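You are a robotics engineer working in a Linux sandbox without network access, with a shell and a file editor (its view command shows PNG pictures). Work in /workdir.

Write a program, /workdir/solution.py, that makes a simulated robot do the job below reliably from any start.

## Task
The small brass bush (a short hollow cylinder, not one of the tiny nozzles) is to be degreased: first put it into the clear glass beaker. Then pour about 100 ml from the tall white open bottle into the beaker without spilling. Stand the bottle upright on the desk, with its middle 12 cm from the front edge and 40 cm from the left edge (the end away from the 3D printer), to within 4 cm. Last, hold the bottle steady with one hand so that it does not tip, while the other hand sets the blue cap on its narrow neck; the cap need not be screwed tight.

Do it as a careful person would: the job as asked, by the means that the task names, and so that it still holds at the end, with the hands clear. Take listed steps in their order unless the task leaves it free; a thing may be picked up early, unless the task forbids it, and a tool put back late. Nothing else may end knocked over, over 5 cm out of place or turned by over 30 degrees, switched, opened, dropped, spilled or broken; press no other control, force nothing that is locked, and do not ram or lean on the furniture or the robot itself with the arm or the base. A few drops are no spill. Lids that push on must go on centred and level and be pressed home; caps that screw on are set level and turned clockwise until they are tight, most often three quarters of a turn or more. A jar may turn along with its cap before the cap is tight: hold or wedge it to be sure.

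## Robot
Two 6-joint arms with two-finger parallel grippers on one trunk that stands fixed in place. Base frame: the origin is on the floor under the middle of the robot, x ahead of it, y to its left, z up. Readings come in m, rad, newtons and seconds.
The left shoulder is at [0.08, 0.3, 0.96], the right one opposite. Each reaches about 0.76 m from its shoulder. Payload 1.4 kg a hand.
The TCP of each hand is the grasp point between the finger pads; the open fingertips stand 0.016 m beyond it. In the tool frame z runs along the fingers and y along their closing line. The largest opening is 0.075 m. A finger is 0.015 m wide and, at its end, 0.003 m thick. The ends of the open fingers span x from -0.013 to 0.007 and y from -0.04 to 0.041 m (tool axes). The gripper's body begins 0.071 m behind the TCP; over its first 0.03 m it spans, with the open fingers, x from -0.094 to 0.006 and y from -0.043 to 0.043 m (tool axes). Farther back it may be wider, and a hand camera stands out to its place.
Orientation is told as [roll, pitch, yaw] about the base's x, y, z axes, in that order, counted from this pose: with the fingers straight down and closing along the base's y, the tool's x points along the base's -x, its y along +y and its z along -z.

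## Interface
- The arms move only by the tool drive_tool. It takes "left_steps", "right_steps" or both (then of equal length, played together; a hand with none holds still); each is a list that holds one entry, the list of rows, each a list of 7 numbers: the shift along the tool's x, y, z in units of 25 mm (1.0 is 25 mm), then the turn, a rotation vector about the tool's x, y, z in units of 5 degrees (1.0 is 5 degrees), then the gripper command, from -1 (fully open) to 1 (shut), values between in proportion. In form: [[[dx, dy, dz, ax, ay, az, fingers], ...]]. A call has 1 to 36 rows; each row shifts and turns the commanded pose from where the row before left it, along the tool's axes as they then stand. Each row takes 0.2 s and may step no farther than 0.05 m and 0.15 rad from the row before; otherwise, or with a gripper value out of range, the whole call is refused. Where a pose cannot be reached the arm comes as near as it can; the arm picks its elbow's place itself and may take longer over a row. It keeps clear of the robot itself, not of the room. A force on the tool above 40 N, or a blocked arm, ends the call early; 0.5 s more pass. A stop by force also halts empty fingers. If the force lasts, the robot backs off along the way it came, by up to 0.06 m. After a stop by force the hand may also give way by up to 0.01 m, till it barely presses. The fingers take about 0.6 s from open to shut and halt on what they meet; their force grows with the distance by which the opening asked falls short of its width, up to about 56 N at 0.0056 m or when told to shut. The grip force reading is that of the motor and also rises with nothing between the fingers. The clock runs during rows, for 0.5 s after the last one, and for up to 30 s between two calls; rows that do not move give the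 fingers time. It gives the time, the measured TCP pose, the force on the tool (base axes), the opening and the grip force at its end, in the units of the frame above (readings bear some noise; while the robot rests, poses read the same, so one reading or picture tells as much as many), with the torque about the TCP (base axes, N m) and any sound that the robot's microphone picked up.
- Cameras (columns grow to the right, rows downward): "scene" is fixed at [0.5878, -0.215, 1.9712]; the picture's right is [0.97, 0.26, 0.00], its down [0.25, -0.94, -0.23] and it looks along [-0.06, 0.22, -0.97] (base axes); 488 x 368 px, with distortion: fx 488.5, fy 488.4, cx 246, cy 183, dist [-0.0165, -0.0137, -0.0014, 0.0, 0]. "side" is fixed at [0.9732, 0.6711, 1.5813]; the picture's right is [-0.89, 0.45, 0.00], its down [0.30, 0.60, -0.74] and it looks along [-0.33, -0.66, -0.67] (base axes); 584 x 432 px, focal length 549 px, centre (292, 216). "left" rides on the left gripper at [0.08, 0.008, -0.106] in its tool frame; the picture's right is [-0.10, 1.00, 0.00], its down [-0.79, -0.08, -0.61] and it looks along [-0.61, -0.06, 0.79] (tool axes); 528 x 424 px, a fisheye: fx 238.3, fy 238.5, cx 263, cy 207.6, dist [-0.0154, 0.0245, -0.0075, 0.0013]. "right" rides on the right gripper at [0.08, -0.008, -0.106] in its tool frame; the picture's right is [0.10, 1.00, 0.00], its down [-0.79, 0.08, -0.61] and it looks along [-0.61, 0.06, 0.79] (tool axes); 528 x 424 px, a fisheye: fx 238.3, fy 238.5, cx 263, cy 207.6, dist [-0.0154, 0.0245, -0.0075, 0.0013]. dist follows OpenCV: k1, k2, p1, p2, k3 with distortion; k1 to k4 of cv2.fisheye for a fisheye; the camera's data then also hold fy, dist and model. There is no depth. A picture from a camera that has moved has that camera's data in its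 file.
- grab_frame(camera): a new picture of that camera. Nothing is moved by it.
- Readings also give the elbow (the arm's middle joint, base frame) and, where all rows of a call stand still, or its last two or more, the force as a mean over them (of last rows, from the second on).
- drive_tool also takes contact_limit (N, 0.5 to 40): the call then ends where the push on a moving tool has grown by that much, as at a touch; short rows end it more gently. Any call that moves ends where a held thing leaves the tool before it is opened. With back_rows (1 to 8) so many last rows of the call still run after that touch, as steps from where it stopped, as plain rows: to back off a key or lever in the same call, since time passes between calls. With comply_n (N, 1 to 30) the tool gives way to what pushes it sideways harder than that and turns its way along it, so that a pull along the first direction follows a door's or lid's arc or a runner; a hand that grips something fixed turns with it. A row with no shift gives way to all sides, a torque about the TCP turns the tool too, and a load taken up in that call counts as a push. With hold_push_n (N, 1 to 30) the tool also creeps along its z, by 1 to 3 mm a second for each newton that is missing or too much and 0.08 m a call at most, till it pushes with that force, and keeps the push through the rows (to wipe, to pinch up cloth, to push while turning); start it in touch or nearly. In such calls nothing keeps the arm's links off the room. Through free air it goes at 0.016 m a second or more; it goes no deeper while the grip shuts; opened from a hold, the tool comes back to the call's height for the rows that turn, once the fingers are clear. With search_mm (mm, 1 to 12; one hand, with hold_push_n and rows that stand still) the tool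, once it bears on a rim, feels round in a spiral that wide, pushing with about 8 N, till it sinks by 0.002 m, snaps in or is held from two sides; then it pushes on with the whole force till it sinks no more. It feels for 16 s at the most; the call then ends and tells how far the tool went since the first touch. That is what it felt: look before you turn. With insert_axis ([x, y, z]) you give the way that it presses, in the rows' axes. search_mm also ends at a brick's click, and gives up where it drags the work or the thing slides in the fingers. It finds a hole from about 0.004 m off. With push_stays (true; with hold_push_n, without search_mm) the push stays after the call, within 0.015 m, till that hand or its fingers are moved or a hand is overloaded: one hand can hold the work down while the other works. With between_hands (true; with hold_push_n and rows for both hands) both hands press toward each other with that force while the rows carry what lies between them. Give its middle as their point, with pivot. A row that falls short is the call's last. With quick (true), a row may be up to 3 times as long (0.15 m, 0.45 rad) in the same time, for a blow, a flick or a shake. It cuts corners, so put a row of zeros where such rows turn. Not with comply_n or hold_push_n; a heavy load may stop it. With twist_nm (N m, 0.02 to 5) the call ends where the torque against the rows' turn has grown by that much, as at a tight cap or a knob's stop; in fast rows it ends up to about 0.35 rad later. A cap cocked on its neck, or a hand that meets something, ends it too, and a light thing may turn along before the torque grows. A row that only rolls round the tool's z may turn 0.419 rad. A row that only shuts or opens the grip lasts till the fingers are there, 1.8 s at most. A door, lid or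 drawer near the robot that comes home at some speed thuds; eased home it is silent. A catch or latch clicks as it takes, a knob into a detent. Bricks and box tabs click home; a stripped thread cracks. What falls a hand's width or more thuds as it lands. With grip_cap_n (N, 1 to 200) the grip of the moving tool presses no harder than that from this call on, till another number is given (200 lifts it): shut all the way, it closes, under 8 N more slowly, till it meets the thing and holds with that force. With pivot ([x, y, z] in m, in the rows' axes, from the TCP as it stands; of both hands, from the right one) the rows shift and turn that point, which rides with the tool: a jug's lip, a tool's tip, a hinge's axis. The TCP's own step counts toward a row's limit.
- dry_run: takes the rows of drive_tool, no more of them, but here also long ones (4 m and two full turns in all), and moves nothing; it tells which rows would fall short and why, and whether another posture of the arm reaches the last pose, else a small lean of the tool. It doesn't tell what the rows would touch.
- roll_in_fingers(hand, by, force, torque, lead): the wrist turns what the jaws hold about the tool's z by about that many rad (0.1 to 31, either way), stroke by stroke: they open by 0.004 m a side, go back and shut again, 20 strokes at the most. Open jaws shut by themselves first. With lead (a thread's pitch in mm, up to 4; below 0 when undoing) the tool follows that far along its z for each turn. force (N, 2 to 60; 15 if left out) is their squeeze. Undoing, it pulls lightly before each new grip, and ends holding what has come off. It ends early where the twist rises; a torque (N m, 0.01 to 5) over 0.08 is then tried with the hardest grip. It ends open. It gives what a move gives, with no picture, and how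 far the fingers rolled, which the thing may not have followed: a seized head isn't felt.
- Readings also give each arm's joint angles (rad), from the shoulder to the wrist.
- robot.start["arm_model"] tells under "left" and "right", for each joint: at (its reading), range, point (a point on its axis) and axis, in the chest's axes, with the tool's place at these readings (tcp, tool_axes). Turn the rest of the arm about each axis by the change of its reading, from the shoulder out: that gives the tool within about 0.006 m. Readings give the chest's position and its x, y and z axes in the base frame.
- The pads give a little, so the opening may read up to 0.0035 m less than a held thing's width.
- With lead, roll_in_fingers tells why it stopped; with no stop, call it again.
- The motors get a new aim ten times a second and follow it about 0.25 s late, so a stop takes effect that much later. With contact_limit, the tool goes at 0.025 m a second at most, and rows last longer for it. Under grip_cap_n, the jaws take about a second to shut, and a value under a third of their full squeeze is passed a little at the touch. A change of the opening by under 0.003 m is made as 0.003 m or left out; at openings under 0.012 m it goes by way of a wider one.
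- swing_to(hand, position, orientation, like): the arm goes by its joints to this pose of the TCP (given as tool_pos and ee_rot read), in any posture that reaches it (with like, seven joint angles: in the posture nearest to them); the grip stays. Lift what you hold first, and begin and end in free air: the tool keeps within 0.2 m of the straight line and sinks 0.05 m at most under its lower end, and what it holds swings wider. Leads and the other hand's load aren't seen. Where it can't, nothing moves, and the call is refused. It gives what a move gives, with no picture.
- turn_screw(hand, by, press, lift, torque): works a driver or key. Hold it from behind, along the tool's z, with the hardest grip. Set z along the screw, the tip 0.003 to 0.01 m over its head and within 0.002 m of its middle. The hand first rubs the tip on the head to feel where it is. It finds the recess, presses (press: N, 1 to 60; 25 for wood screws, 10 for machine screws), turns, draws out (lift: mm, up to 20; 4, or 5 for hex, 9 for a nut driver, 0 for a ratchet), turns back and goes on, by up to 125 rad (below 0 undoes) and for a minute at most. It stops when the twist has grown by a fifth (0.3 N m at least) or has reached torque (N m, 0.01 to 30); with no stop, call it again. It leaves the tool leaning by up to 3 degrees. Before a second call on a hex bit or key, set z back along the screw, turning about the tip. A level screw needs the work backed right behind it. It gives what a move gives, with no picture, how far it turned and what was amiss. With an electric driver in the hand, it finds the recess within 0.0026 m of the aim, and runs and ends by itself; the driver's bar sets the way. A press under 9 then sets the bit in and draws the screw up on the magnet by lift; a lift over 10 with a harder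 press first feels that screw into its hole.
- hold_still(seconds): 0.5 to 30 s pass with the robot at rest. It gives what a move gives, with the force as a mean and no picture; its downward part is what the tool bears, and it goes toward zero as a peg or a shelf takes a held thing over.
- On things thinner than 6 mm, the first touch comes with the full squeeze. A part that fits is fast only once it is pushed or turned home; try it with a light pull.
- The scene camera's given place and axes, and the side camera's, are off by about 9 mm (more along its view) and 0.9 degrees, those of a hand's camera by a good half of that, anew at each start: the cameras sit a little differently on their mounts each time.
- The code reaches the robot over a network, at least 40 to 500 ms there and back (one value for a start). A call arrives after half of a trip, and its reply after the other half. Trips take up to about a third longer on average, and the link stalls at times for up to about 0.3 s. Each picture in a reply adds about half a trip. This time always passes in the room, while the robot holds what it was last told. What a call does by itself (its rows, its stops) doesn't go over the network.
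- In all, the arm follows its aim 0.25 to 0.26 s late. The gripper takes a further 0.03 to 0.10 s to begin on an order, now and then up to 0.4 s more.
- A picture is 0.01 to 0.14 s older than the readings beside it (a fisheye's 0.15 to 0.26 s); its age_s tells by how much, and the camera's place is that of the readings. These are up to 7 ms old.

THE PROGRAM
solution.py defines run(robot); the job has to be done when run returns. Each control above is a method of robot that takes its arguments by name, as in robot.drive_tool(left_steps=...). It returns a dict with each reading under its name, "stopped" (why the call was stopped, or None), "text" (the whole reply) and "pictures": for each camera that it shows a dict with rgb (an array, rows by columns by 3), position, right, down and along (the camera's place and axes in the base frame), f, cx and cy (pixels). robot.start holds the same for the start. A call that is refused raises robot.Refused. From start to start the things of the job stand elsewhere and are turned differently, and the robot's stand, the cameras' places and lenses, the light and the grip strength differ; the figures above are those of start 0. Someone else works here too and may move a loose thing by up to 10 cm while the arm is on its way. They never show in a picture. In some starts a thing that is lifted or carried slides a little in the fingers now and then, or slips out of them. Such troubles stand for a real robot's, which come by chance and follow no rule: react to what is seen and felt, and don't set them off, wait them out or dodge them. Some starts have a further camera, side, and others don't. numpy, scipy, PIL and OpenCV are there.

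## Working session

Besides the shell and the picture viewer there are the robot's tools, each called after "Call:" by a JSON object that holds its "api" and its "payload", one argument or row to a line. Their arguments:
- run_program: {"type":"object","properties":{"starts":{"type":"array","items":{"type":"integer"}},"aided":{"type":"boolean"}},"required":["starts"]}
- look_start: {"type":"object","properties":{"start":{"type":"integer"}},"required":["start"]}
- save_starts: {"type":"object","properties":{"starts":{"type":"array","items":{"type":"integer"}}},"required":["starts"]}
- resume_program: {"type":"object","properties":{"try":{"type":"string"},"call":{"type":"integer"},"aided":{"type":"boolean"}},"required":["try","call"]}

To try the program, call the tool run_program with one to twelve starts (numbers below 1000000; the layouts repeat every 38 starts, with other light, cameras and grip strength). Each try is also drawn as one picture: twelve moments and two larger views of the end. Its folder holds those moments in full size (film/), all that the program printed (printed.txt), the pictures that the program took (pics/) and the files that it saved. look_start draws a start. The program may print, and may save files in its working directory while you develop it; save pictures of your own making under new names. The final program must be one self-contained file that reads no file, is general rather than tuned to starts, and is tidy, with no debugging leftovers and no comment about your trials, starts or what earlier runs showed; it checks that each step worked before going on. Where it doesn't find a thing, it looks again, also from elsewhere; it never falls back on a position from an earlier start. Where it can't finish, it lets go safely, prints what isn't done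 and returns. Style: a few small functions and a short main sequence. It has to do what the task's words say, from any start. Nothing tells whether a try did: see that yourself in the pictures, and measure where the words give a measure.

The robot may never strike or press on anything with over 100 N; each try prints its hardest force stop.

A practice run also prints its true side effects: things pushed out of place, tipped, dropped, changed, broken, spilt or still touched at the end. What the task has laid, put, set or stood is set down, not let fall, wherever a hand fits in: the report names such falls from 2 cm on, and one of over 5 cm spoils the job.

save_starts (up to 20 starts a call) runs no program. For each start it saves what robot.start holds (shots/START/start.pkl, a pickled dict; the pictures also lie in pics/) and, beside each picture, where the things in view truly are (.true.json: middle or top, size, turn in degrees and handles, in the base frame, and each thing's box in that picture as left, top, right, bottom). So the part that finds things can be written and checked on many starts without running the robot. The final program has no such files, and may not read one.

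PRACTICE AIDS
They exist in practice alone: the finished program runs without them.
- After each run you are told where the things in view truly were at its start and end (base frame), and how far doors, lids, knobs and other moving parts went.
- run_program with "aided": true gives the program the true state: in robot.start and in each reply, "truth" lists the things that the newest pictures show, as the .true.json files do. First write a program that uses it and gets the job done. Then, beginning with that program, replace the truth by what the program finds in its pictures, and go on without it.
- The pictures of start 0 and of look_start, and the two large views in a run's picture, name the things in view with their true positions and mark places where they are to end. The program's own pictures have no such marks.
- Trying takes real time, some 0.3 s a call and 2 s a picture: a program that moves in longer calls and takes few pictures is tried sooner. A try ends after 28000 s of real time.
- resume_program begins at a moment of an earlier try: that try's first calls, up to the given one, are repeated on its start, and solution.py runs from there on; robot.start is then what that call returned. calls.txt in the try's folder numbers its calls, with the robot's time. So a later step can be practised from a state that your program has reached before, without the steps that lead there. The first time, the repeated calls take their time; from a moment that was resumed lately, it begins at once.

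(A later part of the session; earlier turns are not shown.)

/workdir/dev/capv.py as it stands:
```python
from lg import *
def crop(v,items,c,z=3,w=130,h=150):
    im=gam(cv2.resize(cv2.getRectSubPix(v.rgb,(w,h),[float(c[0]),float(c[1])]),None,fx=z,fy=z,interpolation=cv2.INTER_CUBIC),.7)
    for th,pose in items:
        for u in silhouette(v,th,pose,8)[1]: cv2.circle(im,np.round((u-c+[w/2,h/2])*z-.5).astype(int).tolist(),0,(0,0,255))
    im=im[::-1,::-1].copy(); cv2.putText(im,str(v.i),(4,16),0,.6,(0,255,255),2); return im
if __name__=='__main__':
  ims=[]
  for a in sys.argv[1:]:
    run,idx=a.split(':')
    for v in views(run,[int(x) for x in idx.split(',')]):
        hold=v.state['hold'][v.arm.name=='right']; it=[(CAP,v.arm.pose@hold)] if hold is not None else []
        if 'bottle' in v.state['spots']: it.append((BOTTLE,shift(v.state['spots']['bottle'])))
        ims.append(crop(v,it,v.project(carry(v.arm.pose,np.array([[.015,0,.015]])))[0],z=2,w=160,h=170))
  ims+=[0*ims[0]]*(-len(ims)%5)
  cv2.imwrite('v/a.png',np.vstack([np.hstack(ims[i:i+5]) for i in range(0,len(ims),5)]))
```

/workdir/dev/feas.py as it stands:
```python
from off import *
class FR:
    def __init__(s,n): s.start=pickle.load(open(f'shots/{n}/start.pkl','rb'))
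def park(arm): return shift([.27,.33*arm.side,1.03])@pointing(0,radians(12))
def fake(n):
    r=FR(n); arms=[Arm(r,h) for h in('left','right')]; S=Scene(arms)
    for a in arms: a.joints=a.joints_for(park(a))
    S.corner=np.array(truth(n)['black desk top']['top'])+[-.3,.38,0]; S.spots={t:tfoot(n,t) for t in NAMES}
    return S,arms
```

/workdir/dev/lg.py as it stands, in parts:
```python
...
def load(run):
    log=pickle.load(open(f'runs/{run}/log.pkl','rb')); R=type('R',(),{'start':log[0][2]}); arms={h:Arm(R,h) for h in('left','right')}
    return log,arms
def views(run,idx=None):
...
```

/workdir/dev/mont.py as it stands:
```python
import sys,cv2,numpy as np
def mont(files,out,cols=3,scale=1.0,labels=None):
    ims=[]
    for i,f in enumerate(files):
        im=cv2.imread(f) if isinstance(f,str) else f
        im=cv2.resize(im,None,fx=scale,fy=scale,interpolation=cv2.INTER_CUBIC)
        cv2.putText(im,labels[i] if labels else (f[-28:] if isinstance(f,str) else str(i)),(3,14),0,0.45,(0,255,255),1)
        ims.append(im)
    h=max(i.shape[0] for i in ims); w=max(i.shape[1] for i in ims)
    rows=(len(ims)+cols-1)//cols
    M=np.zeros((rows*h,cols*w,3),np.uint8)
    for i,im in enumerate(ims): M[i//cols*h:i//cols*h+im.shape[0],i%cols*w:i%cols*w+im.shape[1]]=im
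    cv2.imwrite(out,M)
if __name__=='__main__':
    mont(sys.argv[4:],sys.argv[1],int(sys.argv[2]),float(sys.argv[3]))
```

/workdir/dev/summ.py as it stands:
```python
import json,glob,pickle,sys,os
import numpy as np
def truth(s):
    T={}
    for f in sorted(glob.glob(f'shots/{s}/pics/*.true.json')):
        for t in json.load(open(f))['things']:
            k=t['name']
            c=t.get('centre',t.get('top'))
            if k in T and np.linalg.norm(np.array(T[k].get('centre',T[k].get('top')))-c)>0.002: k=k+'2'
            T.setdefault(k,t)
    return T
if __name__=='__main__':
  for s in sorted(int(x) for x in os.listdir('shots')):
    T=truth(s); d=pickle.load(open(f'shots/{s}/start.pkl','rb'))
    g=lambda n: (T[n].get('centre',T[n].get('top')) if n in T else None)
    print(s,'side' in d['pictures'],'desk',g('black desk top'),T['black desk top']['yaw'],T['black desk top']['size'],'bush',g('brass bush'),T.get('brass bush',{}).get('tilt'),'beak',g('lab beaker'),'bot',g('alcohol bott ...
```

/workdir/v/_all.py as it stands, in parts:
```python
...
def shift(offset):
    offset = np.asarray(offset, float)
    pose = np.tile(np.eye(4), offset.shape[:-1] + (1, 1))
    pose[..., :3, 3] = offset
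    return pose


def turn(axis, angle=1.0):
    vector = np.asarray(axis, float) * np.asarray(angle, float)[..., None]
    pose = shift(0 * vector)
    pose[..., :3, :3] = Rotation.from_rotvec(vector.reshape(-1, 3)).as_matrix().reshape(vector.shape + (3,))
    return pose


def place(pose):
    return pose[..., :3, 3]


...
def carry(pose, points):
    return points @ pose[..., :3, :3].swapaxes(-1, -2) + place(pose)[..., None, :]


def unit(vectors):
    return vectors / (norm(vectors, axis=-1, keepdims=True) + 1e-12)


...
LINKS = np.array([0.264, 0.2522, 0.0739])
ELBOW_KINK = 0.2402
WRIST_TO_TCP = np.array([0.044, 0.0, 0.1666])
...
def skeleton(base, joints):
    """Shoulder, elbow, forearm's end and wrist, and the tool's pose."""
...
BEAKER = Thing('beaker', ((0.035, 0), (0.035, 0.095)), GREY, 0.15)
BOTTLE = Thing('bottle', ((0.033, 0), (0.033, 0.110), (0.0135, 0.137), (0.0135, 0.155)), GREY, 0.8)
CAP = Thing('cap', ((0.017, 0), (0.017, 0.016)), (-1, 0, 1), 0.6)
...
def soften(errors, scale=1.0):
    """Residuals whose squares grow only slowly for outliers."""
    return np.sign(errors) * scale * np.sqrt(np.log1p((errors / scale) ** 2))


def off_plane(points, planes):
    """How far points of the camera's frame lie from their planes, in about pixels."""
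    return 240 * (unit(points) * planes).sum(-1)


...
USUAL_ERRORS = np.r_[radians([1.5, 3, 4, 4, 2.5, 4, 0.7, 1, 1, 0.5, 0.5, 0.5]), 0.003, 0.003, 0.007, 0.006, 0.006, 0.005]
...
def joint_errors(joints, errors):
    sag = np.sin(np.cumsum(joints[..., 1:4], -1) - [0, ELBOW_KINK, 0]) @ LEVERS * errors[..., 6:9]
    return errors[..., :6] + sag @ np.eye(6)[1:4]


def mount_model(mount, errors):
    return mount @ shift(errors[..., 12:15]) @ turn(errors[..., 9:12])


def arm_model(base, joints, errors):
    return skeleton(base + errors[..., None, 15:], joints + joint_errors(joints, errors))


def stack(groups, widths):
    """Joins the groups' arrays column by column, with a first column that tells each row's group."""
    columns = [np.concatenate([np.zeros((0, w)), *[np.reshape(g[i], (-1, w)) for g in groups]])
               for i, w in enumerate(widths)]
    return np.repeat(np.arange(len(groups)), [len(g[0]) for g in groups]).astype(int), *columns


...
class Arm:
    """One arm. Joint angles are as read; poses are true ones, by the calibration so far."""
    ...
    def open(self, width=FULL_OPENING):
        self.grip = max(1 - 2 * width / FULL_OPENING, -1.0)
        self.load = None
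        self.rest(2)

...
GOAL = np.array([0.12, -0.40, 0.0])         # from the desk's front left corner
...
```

```bash
cd /workdir; cat > dev/t8.py <<'E'
from off import *
import off
def skel(base,joints,links):
    azimuth, pitches = joints[..., 0], np.cumsum(joints[..., 1:4], -1)
    slopes = pitches - [0, ELBOW_KINK, 0]
    outward = np.stack([np.cos(azimuth), np.sin(azimuth), 0 * azimuth], -1)[..., None, :]
    L = (links * np.sin(slopes))[..., None] * outward + (links * np.cos(slopes))[..., None] * Z
    bones = base + np.cumsum(np.concatenate([0.02 * outward, L], -2), -2)
    return shift(bones[..., 3, :]) @ turn(Z, azimuth) @ turn(Y, pitches[..., 2]) @ turn(X, joints[..., 4]) @ turn(Z, joints[..., 5]) @ shift(WRIST_TO_TCP)
def fit(run,h,prior,truth=True):
    out,tips,E=pickle.load(open(f'v/sight_{run}.pkl','rb')); O=[o for o in out if o['arm']==h]; tips=tips[h]
    J=np.array([o['joints'] for o in O]); base=O[0]['base']; mount=O[0]['mount']
    lv,no,mi,sp=stack([o['lines'] for o in O],(3,3,1))
    S=[(i,s) for i,o in enumerate(O) for s in o['seen']]
    w,pts,pl,sh=stack([s[2] for _,s in S],(3,3,1)); ev=np.array([i for i,_ in S])[w]; pts=pts+np.array([s[1] for _,s in S])[w]
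    tp=np.array([t for t,_ in tips]); tr=np.array([r for _,r in tips])
    use=prior>0
    def model(e):
        return skel(base+e[15:18],J+joint_errors(J,e),LINKS+e[21:24])@shift(e[18:21])
    def res(v,parts=False):
        e=np.zeros(24); e[use]=v; T=model(e); C=T@mount_model(mount,e); ax=C[lv,:3,:3]
        a=np.einsum('nij,nj->ni',ax,no)/np.sqrt(1.05-np.einsum('nij,nj->ni',ax,mi)**2); a=np.take_along_axis(a,abs(a).argmin(1)[:,None],1)/sp
        m=off_plane(carry(inv(C)[ev],pts[:,None])[:,0],pl)
        P=[.5*sc*np.tanh(a[:,0]/sc),soften(m,sc**2)*5*np.sqrt(sh[:,0]),soften(800*(unit(carry(inv(mount_model(mount,e)),tp))-tr),3*sc).ravel(),v/prior[use]]
        return (P,e,T,m) if parts else np.concatenate(P)
    v=np.r_[E[h=='right'],np.zeros(6)][use]
    for sc in (6,3,1.5): v=least_squares(res,v,x_scale=.01,method='lm',ftol=1e-5).x
    P,e,T,m=res(v,True); d=place(T-skeleton(base,J)[1])*1e3
    return [round((p**2).sum()) for p in P],e,d,np.median(abs(m))
if __name__=='__main__':
  U=USUAL_ERRORS
  for run in sys.argv[1:]:
    for h in('left','right'):
        print(run,h)
        for name,p in (('now',np.r_[U,np.zeros(6)]),('nobase',np.r_[U[:15],np.zeros(9)]),('hand',np.r_[U[:15],0,0,0,.015,.015,.005,0,0,0]),('all',np.r_[U,.015,.015,.005,.005,.005,.005])):
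            c,e,d,m=fit(run,h,p); print('  %-6s'%name,c,'%.2f'%m,np.degrees(e[:9]).round(1).tolist(),(1e3*e[12:]).round().astype(int).tolist(),'d',d.mean(0).round().tolist(),d.std(0).round().tolist())
E
(python3 dev/t8.py 016_start{1,3} >/tmp/a & python3 dev/t8.py 016_start{9,11} >/tmp/b; wait; cat /tmp/a /tmp/b | sed 's/, /,/g')
```

```text
016_start1 left
  now    [732,1182,7,21] 0.82 [-0.1,0.1,-1.8,5.7,-0.6,-0.7,0.1,0.6,0.1] [5,0,-2,21,1,-7,0,0,0,0,0,0] d [6.0,11.0,-11.0] [2.0,3.0,4.0]
  nobase [794,1770,40,38] 1.10 [1.0,6.8,-7.8,6.1,-1.0,0.8,-2.1,2.3,-0.5] [5,-2,-3,0,0,0,0,0,0,0,0,0] d [3.0,13.0,-11.0] [4.0,4.0,5.0]
  hand   [766,1717,9,34] 1.07 [0.6,6.9,-7.0,5.8,-1.3,-0.9,-1.9,1.6,-0.3] [8,-2,-2,0,0,0,-3,5,-4,0,0,0] d [3.0,13.0,-9.0] [4.0,3.0,5.0]
  all    [746,993,8,30] 0.81 [0.1,3.1,-1.4,4.1,-0.7,-0.8,-0.8,-0.1,0.5] [6,-1,-2,21,-3,10,1,2,3,-8,-6,-1] d [4.0,12.0,-10.0] [4.0,3.0,3.0]
016_start1 right
  now    [390,407,73,28] 0.76 [-0.5,-0.9,0.1,5.9,-1.0,-1.1,0.5,0.4,-0.5] [0,1,0,25,0,-4,0,0,0,0,0,0] d [9.0,-7.0,-11.0] [4.0,8.0,6.0]
  nobase [404,797,155,77] 1.21 [-1.1,4.6,-4.4,5.8,-0.4,-4.3,-1.2,0.9,0.3] [1,0,7,0,0,0,0,0,0,0,0,0] d [3.0,-11.0,-14.0] [5.0,5.0,6.0]
  hand   [411,761,70,20] 1.18 [-1.0,4.4,-3.9,5.6,-0.3,-1.1,-1.0,0.6,0.3] [-2,-1,1,0,0,0,-6,-6,5,0,0,0] d [7.0,-7.0,-12.0] [5.0,7.0,6.0]
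  all    [389,371,73,27] 0.72 [-0.5,-1.6,0.8,5.7,-1.1,-0.8,0.8,-0.1,0.3] [0,1,1,25,0,-4,-2,0,-2,0,-1,5] d [9.0,-8.0,-11.0] [4.0,7.0,5.0]
016_start3 left
  now    [719,580,8,23] 0.57 [0.3,-0.7,-1.4,4.3,1.6,0.9,0.2,1.1,-0.1] [-5,-8,1,16,4,-8,0,0,0,0,0,0] d [3.0,11.0,-11.0] [2.0,3.0,4.0]
  nobase [765,1127,39,25] 0.81 [1.3,3.2,-4.2,3.9,1.4,1.3,-1.1,1.9,-0.0] [-4,-9,2,0,0,0,0,0,0,0,0,0] d [-2.0,11.0,-10.0] [3.0,2.0,4.0]
  hand   [749,1070,5,25] 0.80 [0.9,3.5,-3.9,4.0,1.2,0.5,-1.1,1.6,0.0] [-2,-9,0,0,0,0,-4,5,2,0,0,0] d [1.0,11.0,-10.0] [3.0,2.0,4.0]
  all    [716,515,4,21] 0.50 [0.3,-0.9,-0.3,3.6,1.6,0.8,0.3,0.6,0.4] [-4,-8,0,15,3,-5,-5,1,-3,-3,-1,3] d [3.0,11.0,-12.0] [2.0,3.0,3.0]
016_start3 right
  now    [421,356,6,30] 0.64 [-0.0,1.0,-1.2,-5.7,0.2,-1.4,0.2,0.7,0.1] [1,-1,-10,-28,-1,9,0,0,0,0,0,0] d [-11.0,4.0,15.0] [4.0,6.0,6.0]
  nobase [467,953,120,26] 1.25 [0.6,-4.7,3.1,-4.5,-0.3,0.2,1.9,-0.2,-1.0] [1,0,-18,0,0,0,0,0,0,0,0,0] d [0.0,7.0,15.0] [3.0,3.0,8.0]
  hand   [471,800,3,17] 0.94 [0.3,-2.6,1.7,-3.9,-0.4,-1.4,1.1,0.3,-1.5] [2,-1,-10,0,0,0,0,7,-13,0,0,0] d [-8.0,5.0,18.0] [5.0,7.0,4.0]
  all    [417,320,3,23] 0.57 [-0.2,-0.9,0.3,-5.1,-0.1,-1.6,0.8,-0.3,0.0] [1,-1,-10,-23,0,-4,-5,2,-5,1,-3,3] d [-11.0,4.0,15.0] [4.0,7.0,7.0]
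016_start9 left
  now    [940,2289,16,46] 0.96 [0.0,3.5,-3.5,-4.7,-1.7,-7.1,-0.6,1.0,0.5] [-4,0,-2,-30,4,14,0,0,0,0,0,0] d [-12.0,-4.0,13.0] [6.0,4.0,3.0]
  nobase [1004,3695,28,44] 1.29 [-0.8,-8.9,7.5,-5.6,-1.8,-7.9,3.0,-0.8,-1.4] [-4,1,-7,0,0,0,0,0,0,0,0,0] d [-3.0,-8.0,9.0] [4.0,3.0,4.0]
  hand   [992,3682,3,45] 1.33 [-0.6,-8.9,8.1,-5.9,-1.8,-7.4,3.0,-1.1,-1.4] [-4,1,-4,0,0,0,2,-3,-4,0,0,0] d [-6.0,-7.0,10.0] [4.0,3.0,4.0]
  all    [1024,1670,3,72] 0.78 [0.2,10.3,-6.1,-3.1,-1.5,-7.1,-2.7,-1.6,1.1] [-4,-1,-4,-24,-2,2,-1,3,-1,2,-12,-14] d [-13.0,-3.0,13.0] [11.0,6.0,5.0]
016_start9 right
  now    [444,541,11,14] 0.62 [-0.5,-0.6,0.1,-3.3,0.2,0.5,0.4,0.3,0.1] [-3,-4,-4,-15,3,4,0,0,0,0,0,0] d [-7.0,3.0,11.0] [3.0,3.0,5.0]
  nobase [457,961,5,11] 0.96 [0.3,-3.4,2.4,-3.0,0.1,0.8,1.3,-0.1,-0.3] [-3,-4,-6,0,0,0,0,0,0,0,0,0] d [-1.0,3.0,10.0] [3.0,2.0,6.0]
  hand   [462,932,2,10] 1.00 [0.1,-2.5,1.7,-2.6,-0.0,0.6,1.1,0.0,-0.7] [-3,-4,-5,0,0,0,-2,1,-4,0,0,0] d [-2.0,2.0,11.0] [4.0,2.0,5.0]
  all    [445,530,2,12] 0.61 [-0.6,-0.9,0.0,-3.1,0.1,0.5,0.5,0.2,-0.1] [-3,-4,-5,-14,4,-1,-2,0,1,0,0,-2] d [-6.0,3.0,11.0] [3.0,3.0,5.0]
016_start11 left
  now    [565,686,10,18] 0.81 [0.5,-2.1,1.7,0.7,3.3,-2.7,0.8,-1.7,1.3] [-1,3,3,6,9,-9,0,0,0,0,0,0] d [-1.0,8.0,-4.0] [2.0,4.0,2.0]
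  nobase [556,873,12,16] 1.09 [1.3,-0.4,3.3,-0.1,2.6,-2.1,0.2,-2.6,1.0] [0,2,2,0,0,0,0,0,0,0,0,0] d [-2.0,5.0,-2.0] [2.0,4.0,2.0]
  hand   [554,853,8,16] 1.08 [0.9,-0.3,3.7,-0.4,2.4,-2.6,0.2,-2.8,0.9] [1,2,2,0,0,0,0,3,-2,0,0,0] d [-2.0,6.0,-2.0] [2.0,4.0,2.0]
  all    [578,546,8,19] 0.77 [0.6,1.4,-1.8,1.2,3.5,-2.3,-0.4,-0.3,0.5] [-2,2,2,9,10,-1,3,-3,5,-5,-2,-6] d [-1.0,8.0,-4.0] [3.0,4.0,2.0]
016_start11 right
  now    [553,376,2,20] 0.60 [0.1,-2.2,2.0,-4.5,1.3,-1.2,1.1,-0.4,0.1] [3,6,-6,-12,5,4,0,0,0,0,0,0] d [-1.0,7.0,8.0] [2.0,2.0,3.0]
  nobase [566,687,72,75] 0.80 [0.9,-4.4,3.2,-3.5,0.9,3.5,1.8,-1.0,0.3] [-1,6,-6,0,0,0,0,0,0,0,0,0] d [1.0,6.0,8.0] [1.0,3.0,3.0]
  hand   [561,602,1,18] 0.80 [0.5,-3.5,3.3,-3.7,0.8,-1.1,1.7,-1.1,-0.7] [4,5,-5,0,0,0,-2,7,-4,0,0,0] d [-0.0,6.0,8.0] [2.0,5.0,3.0]
  all    [549,322,0,27] 0.51 [0.1,-1.8,3.0,-4.4,1.4,-0.9,0.7,-1.8,0.7] [2,5,-5,-12,10,-6,-5,-3,-10,0,-5,4] d [-3.0,6.0,9.0] [4.0,3.0,4.0]
```

```bash
cd /workdir; cat > dev/t9.py <<'E'
from t8 import *
U=USUAL_ERRORS.copy(); U[15:]=.03; U[1:3]=radians(1.5)
for run in sys.argv[1:]:
    log=pickle.load(open(f'runs/{run}/log.pkl','rb')); R=type('R',(),{'start':log[0][2]})
    for h in('left','right'):
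        a=Arm(R,h); c,e,d,m=fit(run,h,np.r_[U,np.zeros(6)])
        home=1e3*place(arm_model(a.base,a.joints,e[:18])[1]-skeleton(a.base,a.joints)[1])
        print(run[9:],h[0],c,'%.2f'%m,np.degrees(e[:12]).round(1).tolist(),(1e3*e[12:18]).round().astype(int).tolist(),'home',home.round().tolist())
E
(python3 dev/t9.py 016_start{1,3,6,26} >/tmp/a & python3 dev/t9.py 016_start{9,11,14} >/tmp/b; wait; cat /tmp/a /tmp/b | sed 's/, /,/g')
```

```text
1 l [731,1182,7,8] 0.82 [-0.1,-0.1,-1.7,5.7,-0.5,-0.7,0.1,0.6,0.1,-0.3,0.2,0.4] [5,0,-2,21,1,-8] home [3.0,2.0,1.0]
1 r [390,406,73,11] 0.77 [-0.5,-1.0,0.2,5.9,-1.0,-1.0,0.5,0.4,-0.5,0.1,-0.0,1.2] [0,1,0,25,0,-4] home [-2.0,-1.0,2.0]
3 l [720,579,8,15] 0.57 [0.3,-0.8,-1.4,4.4,1.6,0.9,0.2,1.1,-0.1,-0.2,-0.2,-0.0] [-5,-8,1,16,4,-8] home [-0.0,1.0,0.0]
3 r [421,355,6,8] 0.63 [-0.0,1.1,-1.3,-5.7,0.2,-1.4,0.2,0.7,0.1,-0.3,0.2,0.1] [1,-1,-10,-28,-1,9] home [-3.0,-3.0,1.0]
6 l [677,796,6,5] 0.57 [-0.6,1.3,-0.0,-0.4,-0.1,1.8,-0.2,-0.1,0.6,-0.0,0.4,0.2] [-4,1,-6,4,8,8] home [5.0,6.0,2.0]
6 r [466,328,7,5] 0.62 [-0.5,0.3,-0.1,0.7,-0.6,-3.6,0.1,0.6,0.2,-0.3,0.3,-0.3] [-4,0,5,6,4,4] home [0.0,0.0,1.0]
26 l [708,594,18,7] 0.58 [-0.5,0.9,-0.8,-0.4,-0.9,-2.2,-0.3,0.8,-0.0,-0.4,0.7,0.0] [-1,4,-1,0,5,4] home [2.0,3.0,1.0]
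26 r [358,300,4,8] 0.55 [0.1,-0.5,0.1,4.1,1.0,0.4,0.3,0.5,0.4,-0.3,0.4,-0.2] [3,-4,9,20,1,-2] home [-0.0,-2.0,1.0]
9 l [939,2290,17,22] 0.95 [0.1,3.3,-3.2,-4.9,-1.7,-7.1,-0.6,1.0,0.5,-0.4,-0.2,-0.7] [-4,0,-2,-30,4,14] home [-0.0,4.0,4.0]
9 r [445,540,11,7] 0.61 [-0.5,-0.5,0.1,-3.3,0.2,0.5,0.3,0.3,0.1,-0.7,0.1,0.1] [-3,-5,-4,-16,4,4] home [-4.0,0.0,1.0]
11 l [566,684,10,14] 0.81 [0.5,-2.1,1.6,0.7,3.3,-2.7,0.8,-1.6,1.3,-0.6,0.3,-0.1] [-1,3,3,7,9,-10] home [5.0,0.0,-2.0]
11 r [553,377,2,17] 0.60 [0.1,-2.1,1.9,-4.5,1.3,-1.2,1.0,-0.4,0.1,0.3,0.4,0.9] [3,6,-6,-12,5,4] home [-0.0,1.0,1.0]
14 l [614,887,12,6] 0.73 [-0.4,-1.5,0.8,-1.3,-1.0,0.3,0.7,0.4,0.4,0.1,0.0,0.7] [-3,-2,-3,1,-1,2] home [2.0,-0.0,1.0]
14 r [425,295,13,3] 0.63 [-0.3,-0.7,0.3,0.8,-0.3,-0.7,0.4,0.7,0.1,0.1,-0.0,-0.1] [1,2,-6,7,1,0] home [-1.0,-1.0,-1.0]
```

```bash
cd /workdir
cat > dev/t10.py <<'E'
from lg import *
for run in sys.argv[1:]:
    log,arms=load(run); G=[r for n,k,r in log if n=='grab_frame']; n=len(G)
    for v in views(run,list(range(n-7,n))):
        hold=v.state['hold'][v.arm.name=='right']; T={t['name']:t for t in G[v.i]['truth']}
        if 'alcohol bottle cap' not in T or v.opening>.036: continue
        tool=arm_model(v.arm.base,v.joints,v.arm.errors)[1]; c=np.array(T['alcohol bottle cap']['centre'])
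        print(run[9:],v.i,v.arm.name[0],'view-reply',1e3*place(tool-v.arm.pose),'est-true',1e3*(place(tool@hold@shift(Z*.008))-c),'cap-neck',1e3*(c-T['alcohol bottle']['centre'])-[0,0,85.5],T['alcohol bottle cap']['tilt'],T['alcohol bottle']['tilt'],'q',np.degrees(v.joints).round().astype(int),'age',G[v.i]['pictures'][v.arm.name].get('age_s'))
E
python3 dev/t10.py 016_start{1,3,6,9,11,14,26}
```

```text
1 48 l view-reply [ -1.0   0.8   0.2] est-true [-16.9   1.4   3.5] cap-neck [ -1.0  -6.0  24.5] 0 0 q [-41  53  37  57  21  33] age 0.174
1 49 l view-reply [ -1.1   0.9   0.2] est-true [-18.0   0.4   3.3] cap-neck [ -1.0  -6.0  24.5] 0 0 q [-41  53  37  57  21  33] age 0.178
1 50 l view-reply [ -0.9   0.7  -0.0] est-true [-16.5   2.1   4.2] cap-neck [ -2.0   0.0  12.5] 2 0 q [-41  52  39  56  20  34] age 0.184
1 51 l view-reply [ -1.1   0.9  -0.1] est-true [-17.1   3.3   3.8] cap-neck [  1.0   1.0   5.5] 1 0 q [-40  50  46  51  21  34] age 0.176
1 52 l view-reply [ -1.1   0.9  -0.4] est-true [-18.7   2.9  -3.1] cap-neck [  7.0  -5.0   1.5] 11 0 q [-39  37  78  19  24  35] age 0.178
3 48 l view-reply [  0.2   0.3  -0.6] est-true [  5.4  -1.7   0.8] cap-neck [  3.0  -2.0  25.5] 0 0 q [-42  50  46  38   1   3] age 0.206
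3 49 l view-reply [  0.2   0.3  -0.7] est-true [  3.8  -1.5   0.9] cap-neck [  3.0  -2.0  25.5] 0 0 q [-42  50  46  38   1   3] age 0.234
3 50 l view-reply [ -0.0   0.6  -0.6] est-true [  4.3  -0.8   1.9] cap-neck [ -1.0   0.0  12.5] 0 0 q [-42  48  52  33   1   3] age 0.207
3 51 l view-reply [  0.4   0.6  -0.9] est-true [  5.5   0.6   1.2] cap-neck [ -1.0  -1.0   5.5] 1 0 q [-42  48  54  31   1   3] age 0.225
3 52 l view-reply [  0.3   0.3  -1.1] est-true [  3.4  -4.0  -3.3] cap-neck [  1.0   3.0  -7.5] 7 3 q [-42  40  79   3   0   1] age 0.231
6 49 l view-reply [ -0.3  -0.6   0.6] est-true [ -4.0   0.0   2.5] cap-neck [  0.0   1.0  27.5] 0 0 q [-41  61  29  42 -10 -11] age 0.21
6 50 l view-reply [ -0.4  -0.6   0.5] est-true [ -4.1   0.0   2.4] cap-neck [  0.0   1.0  28.5] 0 0 q [-41  61  30  42 -10 -11] age 0.231
6 51 l view-reply [ -0.4  -0.5   0.5] est-true [ -3.8   0.4   2.9] cap-neck [ -5.0  -1.0  14.5] 0 0 q [-41  59  36  38 -11 -12] age 0.225
6 52 l view-reply [ -0.4  -0.3   0.4] est-true [ -3.9   1.0   3.8] cap-neck [ -4.0  -1.0   4.5] 0 0 q [-41  57  41  34 -11 -12] age 0.218
6 53 l view-reply [ -0.2  -0.2   0.3] est-true [ -6.4  -2.4   0.2] cap-neck [ 11.0  -6.0   3.5] 15 1 q [-42  49  67   2 -14 -14] age 0.228
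9 58 l view-reply [  0.3   0.2  -0.2] est-true [ 22.8  -2.6  -6.8] cap-neck [ -1.0  -4.0  35.5] 3 0 q [-35  66  22  44  11  14] age 0.199
9 59 l view-reply [  0.0   0.0  -0.2] est-true [ 27.6  -6.2   5.8] cap-neck [ -7.0   0.0  19.5] 1 0 q [-35  66  23  44  11  14] age 0.204
9 60 l view-reply [ -0.8  -1.6   1.1] est-true [ 24.1  -6.0   8.0] cap-neck [ -2.0   4.0   8.5] 0 0 q [-34  65  26  42  11  14] age 0.179
9 61 l view-reply [  0.2   0.6  -0.0] est-true [ 20.4  -3.0   5.9] cap-neck [  1.0   2.0  -0.5] 1 0 q [-34  62  35  36  12  14] age 0.18
9 62 l view-reply [ -0.2  -0.0  -0.4] est-true [ 16.6  -2.2   5.2] cap-neck [  8.0   2.0  10.5] 17 3 q [-36  48  72  -5   2  10] age 0.201
11 49 r view-reply [ -0.8   0.3  -0.3] est-true [  5.2  -3.8  -1.2] cap-neck [  2.0   3.0  32.5] 0 0 q [ 17 -18 131  46 -36 -49] age 0.236
11 50 r view-reply [ -0.7   0.3  -0.2] est-true [  3.8  -3.9  -1.5] cap-neck [  2.0   3.0  32.5] 0 0 q [ 17 -18 131  46 -36 -49] age 0.256
11 51 r view-reply [ -1.1  -0.1  -0.0] est-true [  4.4  -4.5  -1.3] cap-neck [ -2.0  -5.0  14.5] 2 0 q [ 16 -21 137  41 -36 -50] age 0.25
11 52 r view-reply [ -1.0   0.1  -0.0] est-true [  4.5  -4.7  -1.9] cap-neck [ -1.0  -5.0   7.5] 2 0 q [ 15 -20 138  39 -36 -50] age 0.257
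11 53 r view-reply [ -0.6  -0.1  -0.0] est-true [  4.2  -4.4  -1.5] cap-neck [ -1.0  -1.0  -9.5] 1 1 q [ 15 -19 143  32 -38 -50] age 0.228
14 49 l view-reply [ -0.5   0.4  -0.1] est-true [ -3.3   1.8   0.9] cap-neck [ -1.0   1.0  28.5] 0 0 q [-44  54  39  48  16  17] age 0.189
14 50 l view-reply [ -0.5   0.3  -0.1] est-true [ -3.3   1.7   0.9] cap-neck [ -1.0   1.0  28.5] 0 0 q [-44  54  39  48  16  17] age 0.199
14 51 l view-reply [ -0.4   0.4  -0.1] est-true [ -0.4   3.3   1.8] cap-neck [ -5.0   1.0  17.5] 1 0 q [-44  53  43  45  17  17] age 0.211
14 52 l view-reply [ -0.3   0.2  -0.2] est-true [ -1.2   2.9   0.9] cap-neck [  0.0   4.0   5.5] 0 0 q [-44  52  47  41  17  17] age 0.211
14 53 l view-reply [ -0.4   0.3  -0.2] est-true [  0.6   3.6  -2.9] cap-neck [  0.0   0.0  -9.5] 1 1 q [-42  43  75  11  21  17] age 0.199
26 47 l view-reply [ -1.0   0.6  -0.3] est-true [ -7.5   0.4   1.7] cap-neck [  0.0  -5.0  30.5] 0 0 q [-48  47  42  82  14  61] age 0.211
26 48 l view-reply [ -1.0   0.6  -0.3] est-true [ -7.5   1.4   1.6] cap-neck [  0.0  -6.0  30.5] 0 0 q [-48  47  42  82  14  61] age 0.229
26 49 l view-reply [ -0.9   0.4  -0.1] est-true [ -5.9   1.9   2.7] cap-neck [ -3.0   0.0  13.5] 1 0 q [-47  43  53  76  15  62] age 0.214
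26 50 l view-reply [ -1.2   0.6  -0.3] est-true [ -5.8   2.2   2.0] cap-neck [  0.0   1.0   7.5] 2 0 q [-47  43  55  74  15  63] age 0.231
26 51 l view-reply [ -1.2   0.6  -0.3] est-true [ -5.7   2.3  -1.3] cap-neck [ -2.0   2.0  -9.5] 2 2 q [-46  34  75  56  18  64] age 0.204
```

```bash
cd /workdir; cat > dev/t6c.py <<'E'
from feas import *
out=[]
for n in range(38):
    s=fake(n)[0]; g=s.corner+GOAL; f=lambda p:'(%4d %4d)'%tuple(1e3*p[:2]); r=lambda p:'%.2f/%.2f'%tuple(norm((p-a.base)[:2]) for a in s.arms)
    out.append((g[0],'%2d goal %s r %s | cap-g %s r %s | bottle-g %s r %s | beaker-g %s r %s'%(n,f(g),r(g),f(s.spots[CAP]-g),r(s.spots[CAP]),f(s.spots[BOTTLE]-g),r(s.spots[BOTTLE]),f(s.spots[BEAKER]-g),r(s.spots[BEAKER]))))
for o in sorted(out)[::-1]: print(o[1])
E
python3 dev/t6c.py
```

```text
25 goal ( 570  -50) r 0.62/0.57 | cap-g ( -50  127) r 0.51/0.59 | bottle-g ( -43  -25) r 0.60/0.52 | beaker-g ( 107  122) r 0.66/0.72
23 goal ( 570 -100) r 0.65/0.55 | cap-g (  21   80) r 0.62/0.60 | bottle-g ( -75   66) r 0.55/0.51 | beaker-g ( 161  119) r 0.73/0.74
 9 goal ( 570 -100) r 0.65/0.55 | cap-g (   7   80) r 0.61/0.59 | bottle-g ( -29  -94) r 0.69/0.49 | beaker-g (  -1  189) r 0.55/0.64
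 6 goal ( 570 -100) r 0.65/0.55 | cap-g (  -6   80) r 0.60/0.58 | bottle-g ( -75  -29) r 0.61/0.47 | beaker-g ( 105  118) r 0.68/0.69
 0 goal ( 570 -100) r 0.65/0.55 | cap-g (  -4   80) r 0.60/0.58 | bottle-g (  29  -47) r 0.70/0.56 | beaker-g ( -45  221) r 0.50/0.63
33 goal ( 520 -100) r 0.61/0.50 | cap-g (  12   80) r 0.57/0.55 | bottle-g (  40  -85) r 0.70/0.51 | beaker-g ( 111  145) r 0.63/0.67
32 goal ( 520 -100) r 0.61/0.50 | cap-g (  37   80) r 0.59/0.57 | bottle-g (  24 -152) r 0.73/0.49 | beaker-g ( 126   57) r 0.68/0.64
31 goal ( 520 -150) r 0.64/0.48 | cap-g ( -50   35) r 0.58/0.45 | bottle-g ( -59  -80) r 0.67/0.41 | beaker-g ( -63  170) r 0.49/0.51
30 goal ( 520  -50) r 0.58/0.52 | cap-g (  72   80) r 0.60/0.63 | bottle-g ( -69   -2) r 0.53/0.46 | beaker-g ( 251   64) r 0.77/0.78
28 goal ( 520  -50) r 0.58/0.52 | cap-g ( -50   52) r 0.51/0.51 | bottle-g (  42  -60) r 0.65/0.54 | beaker-g (  90  136) r 0.59/0.67
20 goal ( 520 -150) r 0.64/0.48 | cap-g (   6   80) r 0.60/0.52 | bottle-g ( -76   32) r 0.57/0.42 | beaker-g ( -29  178) r 0.51/0.54
15 goal ( 520  -50) r 0.58/0.52 | cap-g (  -8   80) r 0.53/0.56 | bottle-g (   9    0) r 0.59/0.53 | beaker-g (  40  176) r 0.53/0.66
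12 goal ( 520  -50) r 0.58/0.52 | cap-g (  16   80) r 0.55/0.58 | bottle-g ( -15  -90) r 0.63/0.47 | beaker-g ( 126   86) r 0.64/0.68
10 goal ( 520 -100) r 0.61/0.50 | cap-g ( -50  120) r 0.50/0.52 | bottle-g ( -45  -70) r 0.63/0.43 | beaker-g (  71  195) r 0.57/0.66
 5 goal ( 520 -100) r 0.61/0.50 | cap-g ( -50   46) r 0.54/0.48 | bottle-g (  28    0) r 0.63/0.53 | beaker-g (  73  123) r 0.60/0.62
 4 goal ( 520 -100) r 0.61/0.50 | cap-g ( -50  137) r 0.49/0.53 | bottle-g (   6    9) r 0.61/0.51 | beaker-g (  27  226) r 0.52/0.65
 3 goal ( 520 -100) r 0.61/0.50 | cap-g (   8   80) r 0.57/0.55 | bottle-g ( -60  -46) r 0.60/0.43 | beaker-g (  44  206) r 0.54/0.65
37 goal ( 470  -50) r 0.54/0.48 | cap-g ( -50   17) r 0.49/0.45 | bottle-g ( -42 -100) r 0.58/0.40 | beaker-g ( -22  123) r 0.45/0.54
34 goal ( 470 -100) r 0.57/0.46 | cap-g (  18   80) r 0.54/0.51 | bottle-g ( -72   17) r 0.51/0.40 | beaker-g ( 103  110) r 0.59/0.60
29 goal ( 470 -100) r 0.57/0.46 | cap-g ( -50   37) r 0.51/0.43 | bottle-g ( -51  -58) r 0.58/0.39 | beaker-g (  52  107) r 0.55/0.56
27 goal ( 470 -100) r 0.57/0.46 | cap-g ( -50   45) r 0.51/0.44 | bottle-g (  32  -28) r 0.62/0.47 | beaker-g (  49  189) r 0.51/0.60
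24 goal ( 470 -150) r 0.61/0.44 | cap-g ( -50  110) r 0.50/0.44 | bottle-g ( -65   -8) r 0.57/0.37 | beaker-g (  86  110) r 0.60/0.56
22 goal ( 470 -100) r 0.57/0.46 | cap-g ( -50   23) r 0.52/0.42 | bottle-g ( -65  -80) r 0.59/0.36 | beaker-g ( -15  174) r 0.46/0.54
21 goal ( 470 -150) r 0.61/0.44 | cap-g ( -50   31) r 0.55/0.40 | bottle-g (  37  -66) r 0.68/0.46 | beaker-g (  92  195) r 0.56/0.61
19 goal ( 470 -100) r 0.57/0.46 | cap-g ( -16   80) r 0.51/0.48 | bottle-g (  49  -64) r 0.65/0.48 | beaker-g (  75  175) r 0.53/0.61
18 goal ( 470 -150) r 0.61/0.44 | cap-g (  52   80) r 0.59/0.52 | bottle-g ( -81   16) r 0.54/0.37 | beaker-g ( 136  192) r 0.60/0.65
16 goal ( 470 -100) r 0.57/0.46 | cap-g (  83   80) r 0.59/0.57 | bottle-g ( -74  -50) r 0.56/0.37 | beaker-g ( 220  261) r 0.65/0.78
14 goal ( 470 -150) r 0.61/0.44 | cap-g ( -50  112) r 0.49/0.45 | bottle-g (  -7  -41) r 0.64/0.42 | beaker-g (  53  183) r 0.54/0.57
 8 goal ( 470 -150) r 0.61/0.44 | cap-g ( -50   19) r 0.56/0.40 | bottle-g (   8 -101) r 0.69/0.42 | beaker-g (   4  105) r 0.54/0.49
 1 goal ( 470 -100) r 0.57/0.46 | cap-g ( -50  141) r 0.44/0.50 | bottle-g ( -95  -28) r 0.53/0.36 | beaker-g (  77  136) r 0.55/0.59
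35 goal ( 420    0) r 0.47/0.47 | cap-g (  30   80) r 0.45/0.54 | bottle-g ( -68   68) r 0.37/0.47 | beaker-g ( 209  120) r 0.60/0.71
17 goal ( 420    0) r 0.47/0.47 | cap-g (  25   80) r 0.44/0.54 | bottle-g ( -87   80) r 0.35/0.47 | beaker-g ( 130  172) r 0.51/0.68
26 goal ( 370  -50) r 0.47/0.40 | cap-g (   0   80) r 0.41/0.45 | bottle-g ( -29  -71) r 0.51/0.33 | beaker-g ( -43  183) r 0.31/0.51
13 goal ( 370  -50) r 0.47/0.40 | cap-g (  58   80) r 0.46/0.50 | bottle-g ( -77  -21) r 0.44/0.33 | beaker-g (  18  220) r 0.35/0.57
 7 goal ( 370 -150) r 0.55/0.34 | cap-g ( -50  115) r 0.42/0.37 | bottle-g ( -36   33) r 0.50/0.33 | beaker-g ( 104  108) r 0.54/0.49
 2 goal ( 370 -150) r 0.55/0.34 | cap-g (  32   80) r 0.50/0.41 | bottle-g ( -52   39) r 0.49/0.32 | beaker-g (  64  150) r 0.48/0.48
36 goal ( 320 -100) r 0.48/0.33 | cap-g (  55   80) r 0.45/0.42 | bottle-g ( -52  -52) r 0.50/0.25 | beaker-g ( 173   63) r 0.55/0.51
11 goal ( 270 -150) r 0.50/0.26 | cap-g (  67   80) r 0.46/0.36 | bottle-g (   4  -34) r 0.53/0.24 | beaker-g ( 191   65) r 0.56/0.46
```

```bash
cd /workdir
python3 dev/capv.py 016_start1:49,51 016_start3:49,51 016_start6:52 016_start9:61 016_start11:52,53 016_start14:52 016_start26:50
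```

```text
(no output)
```

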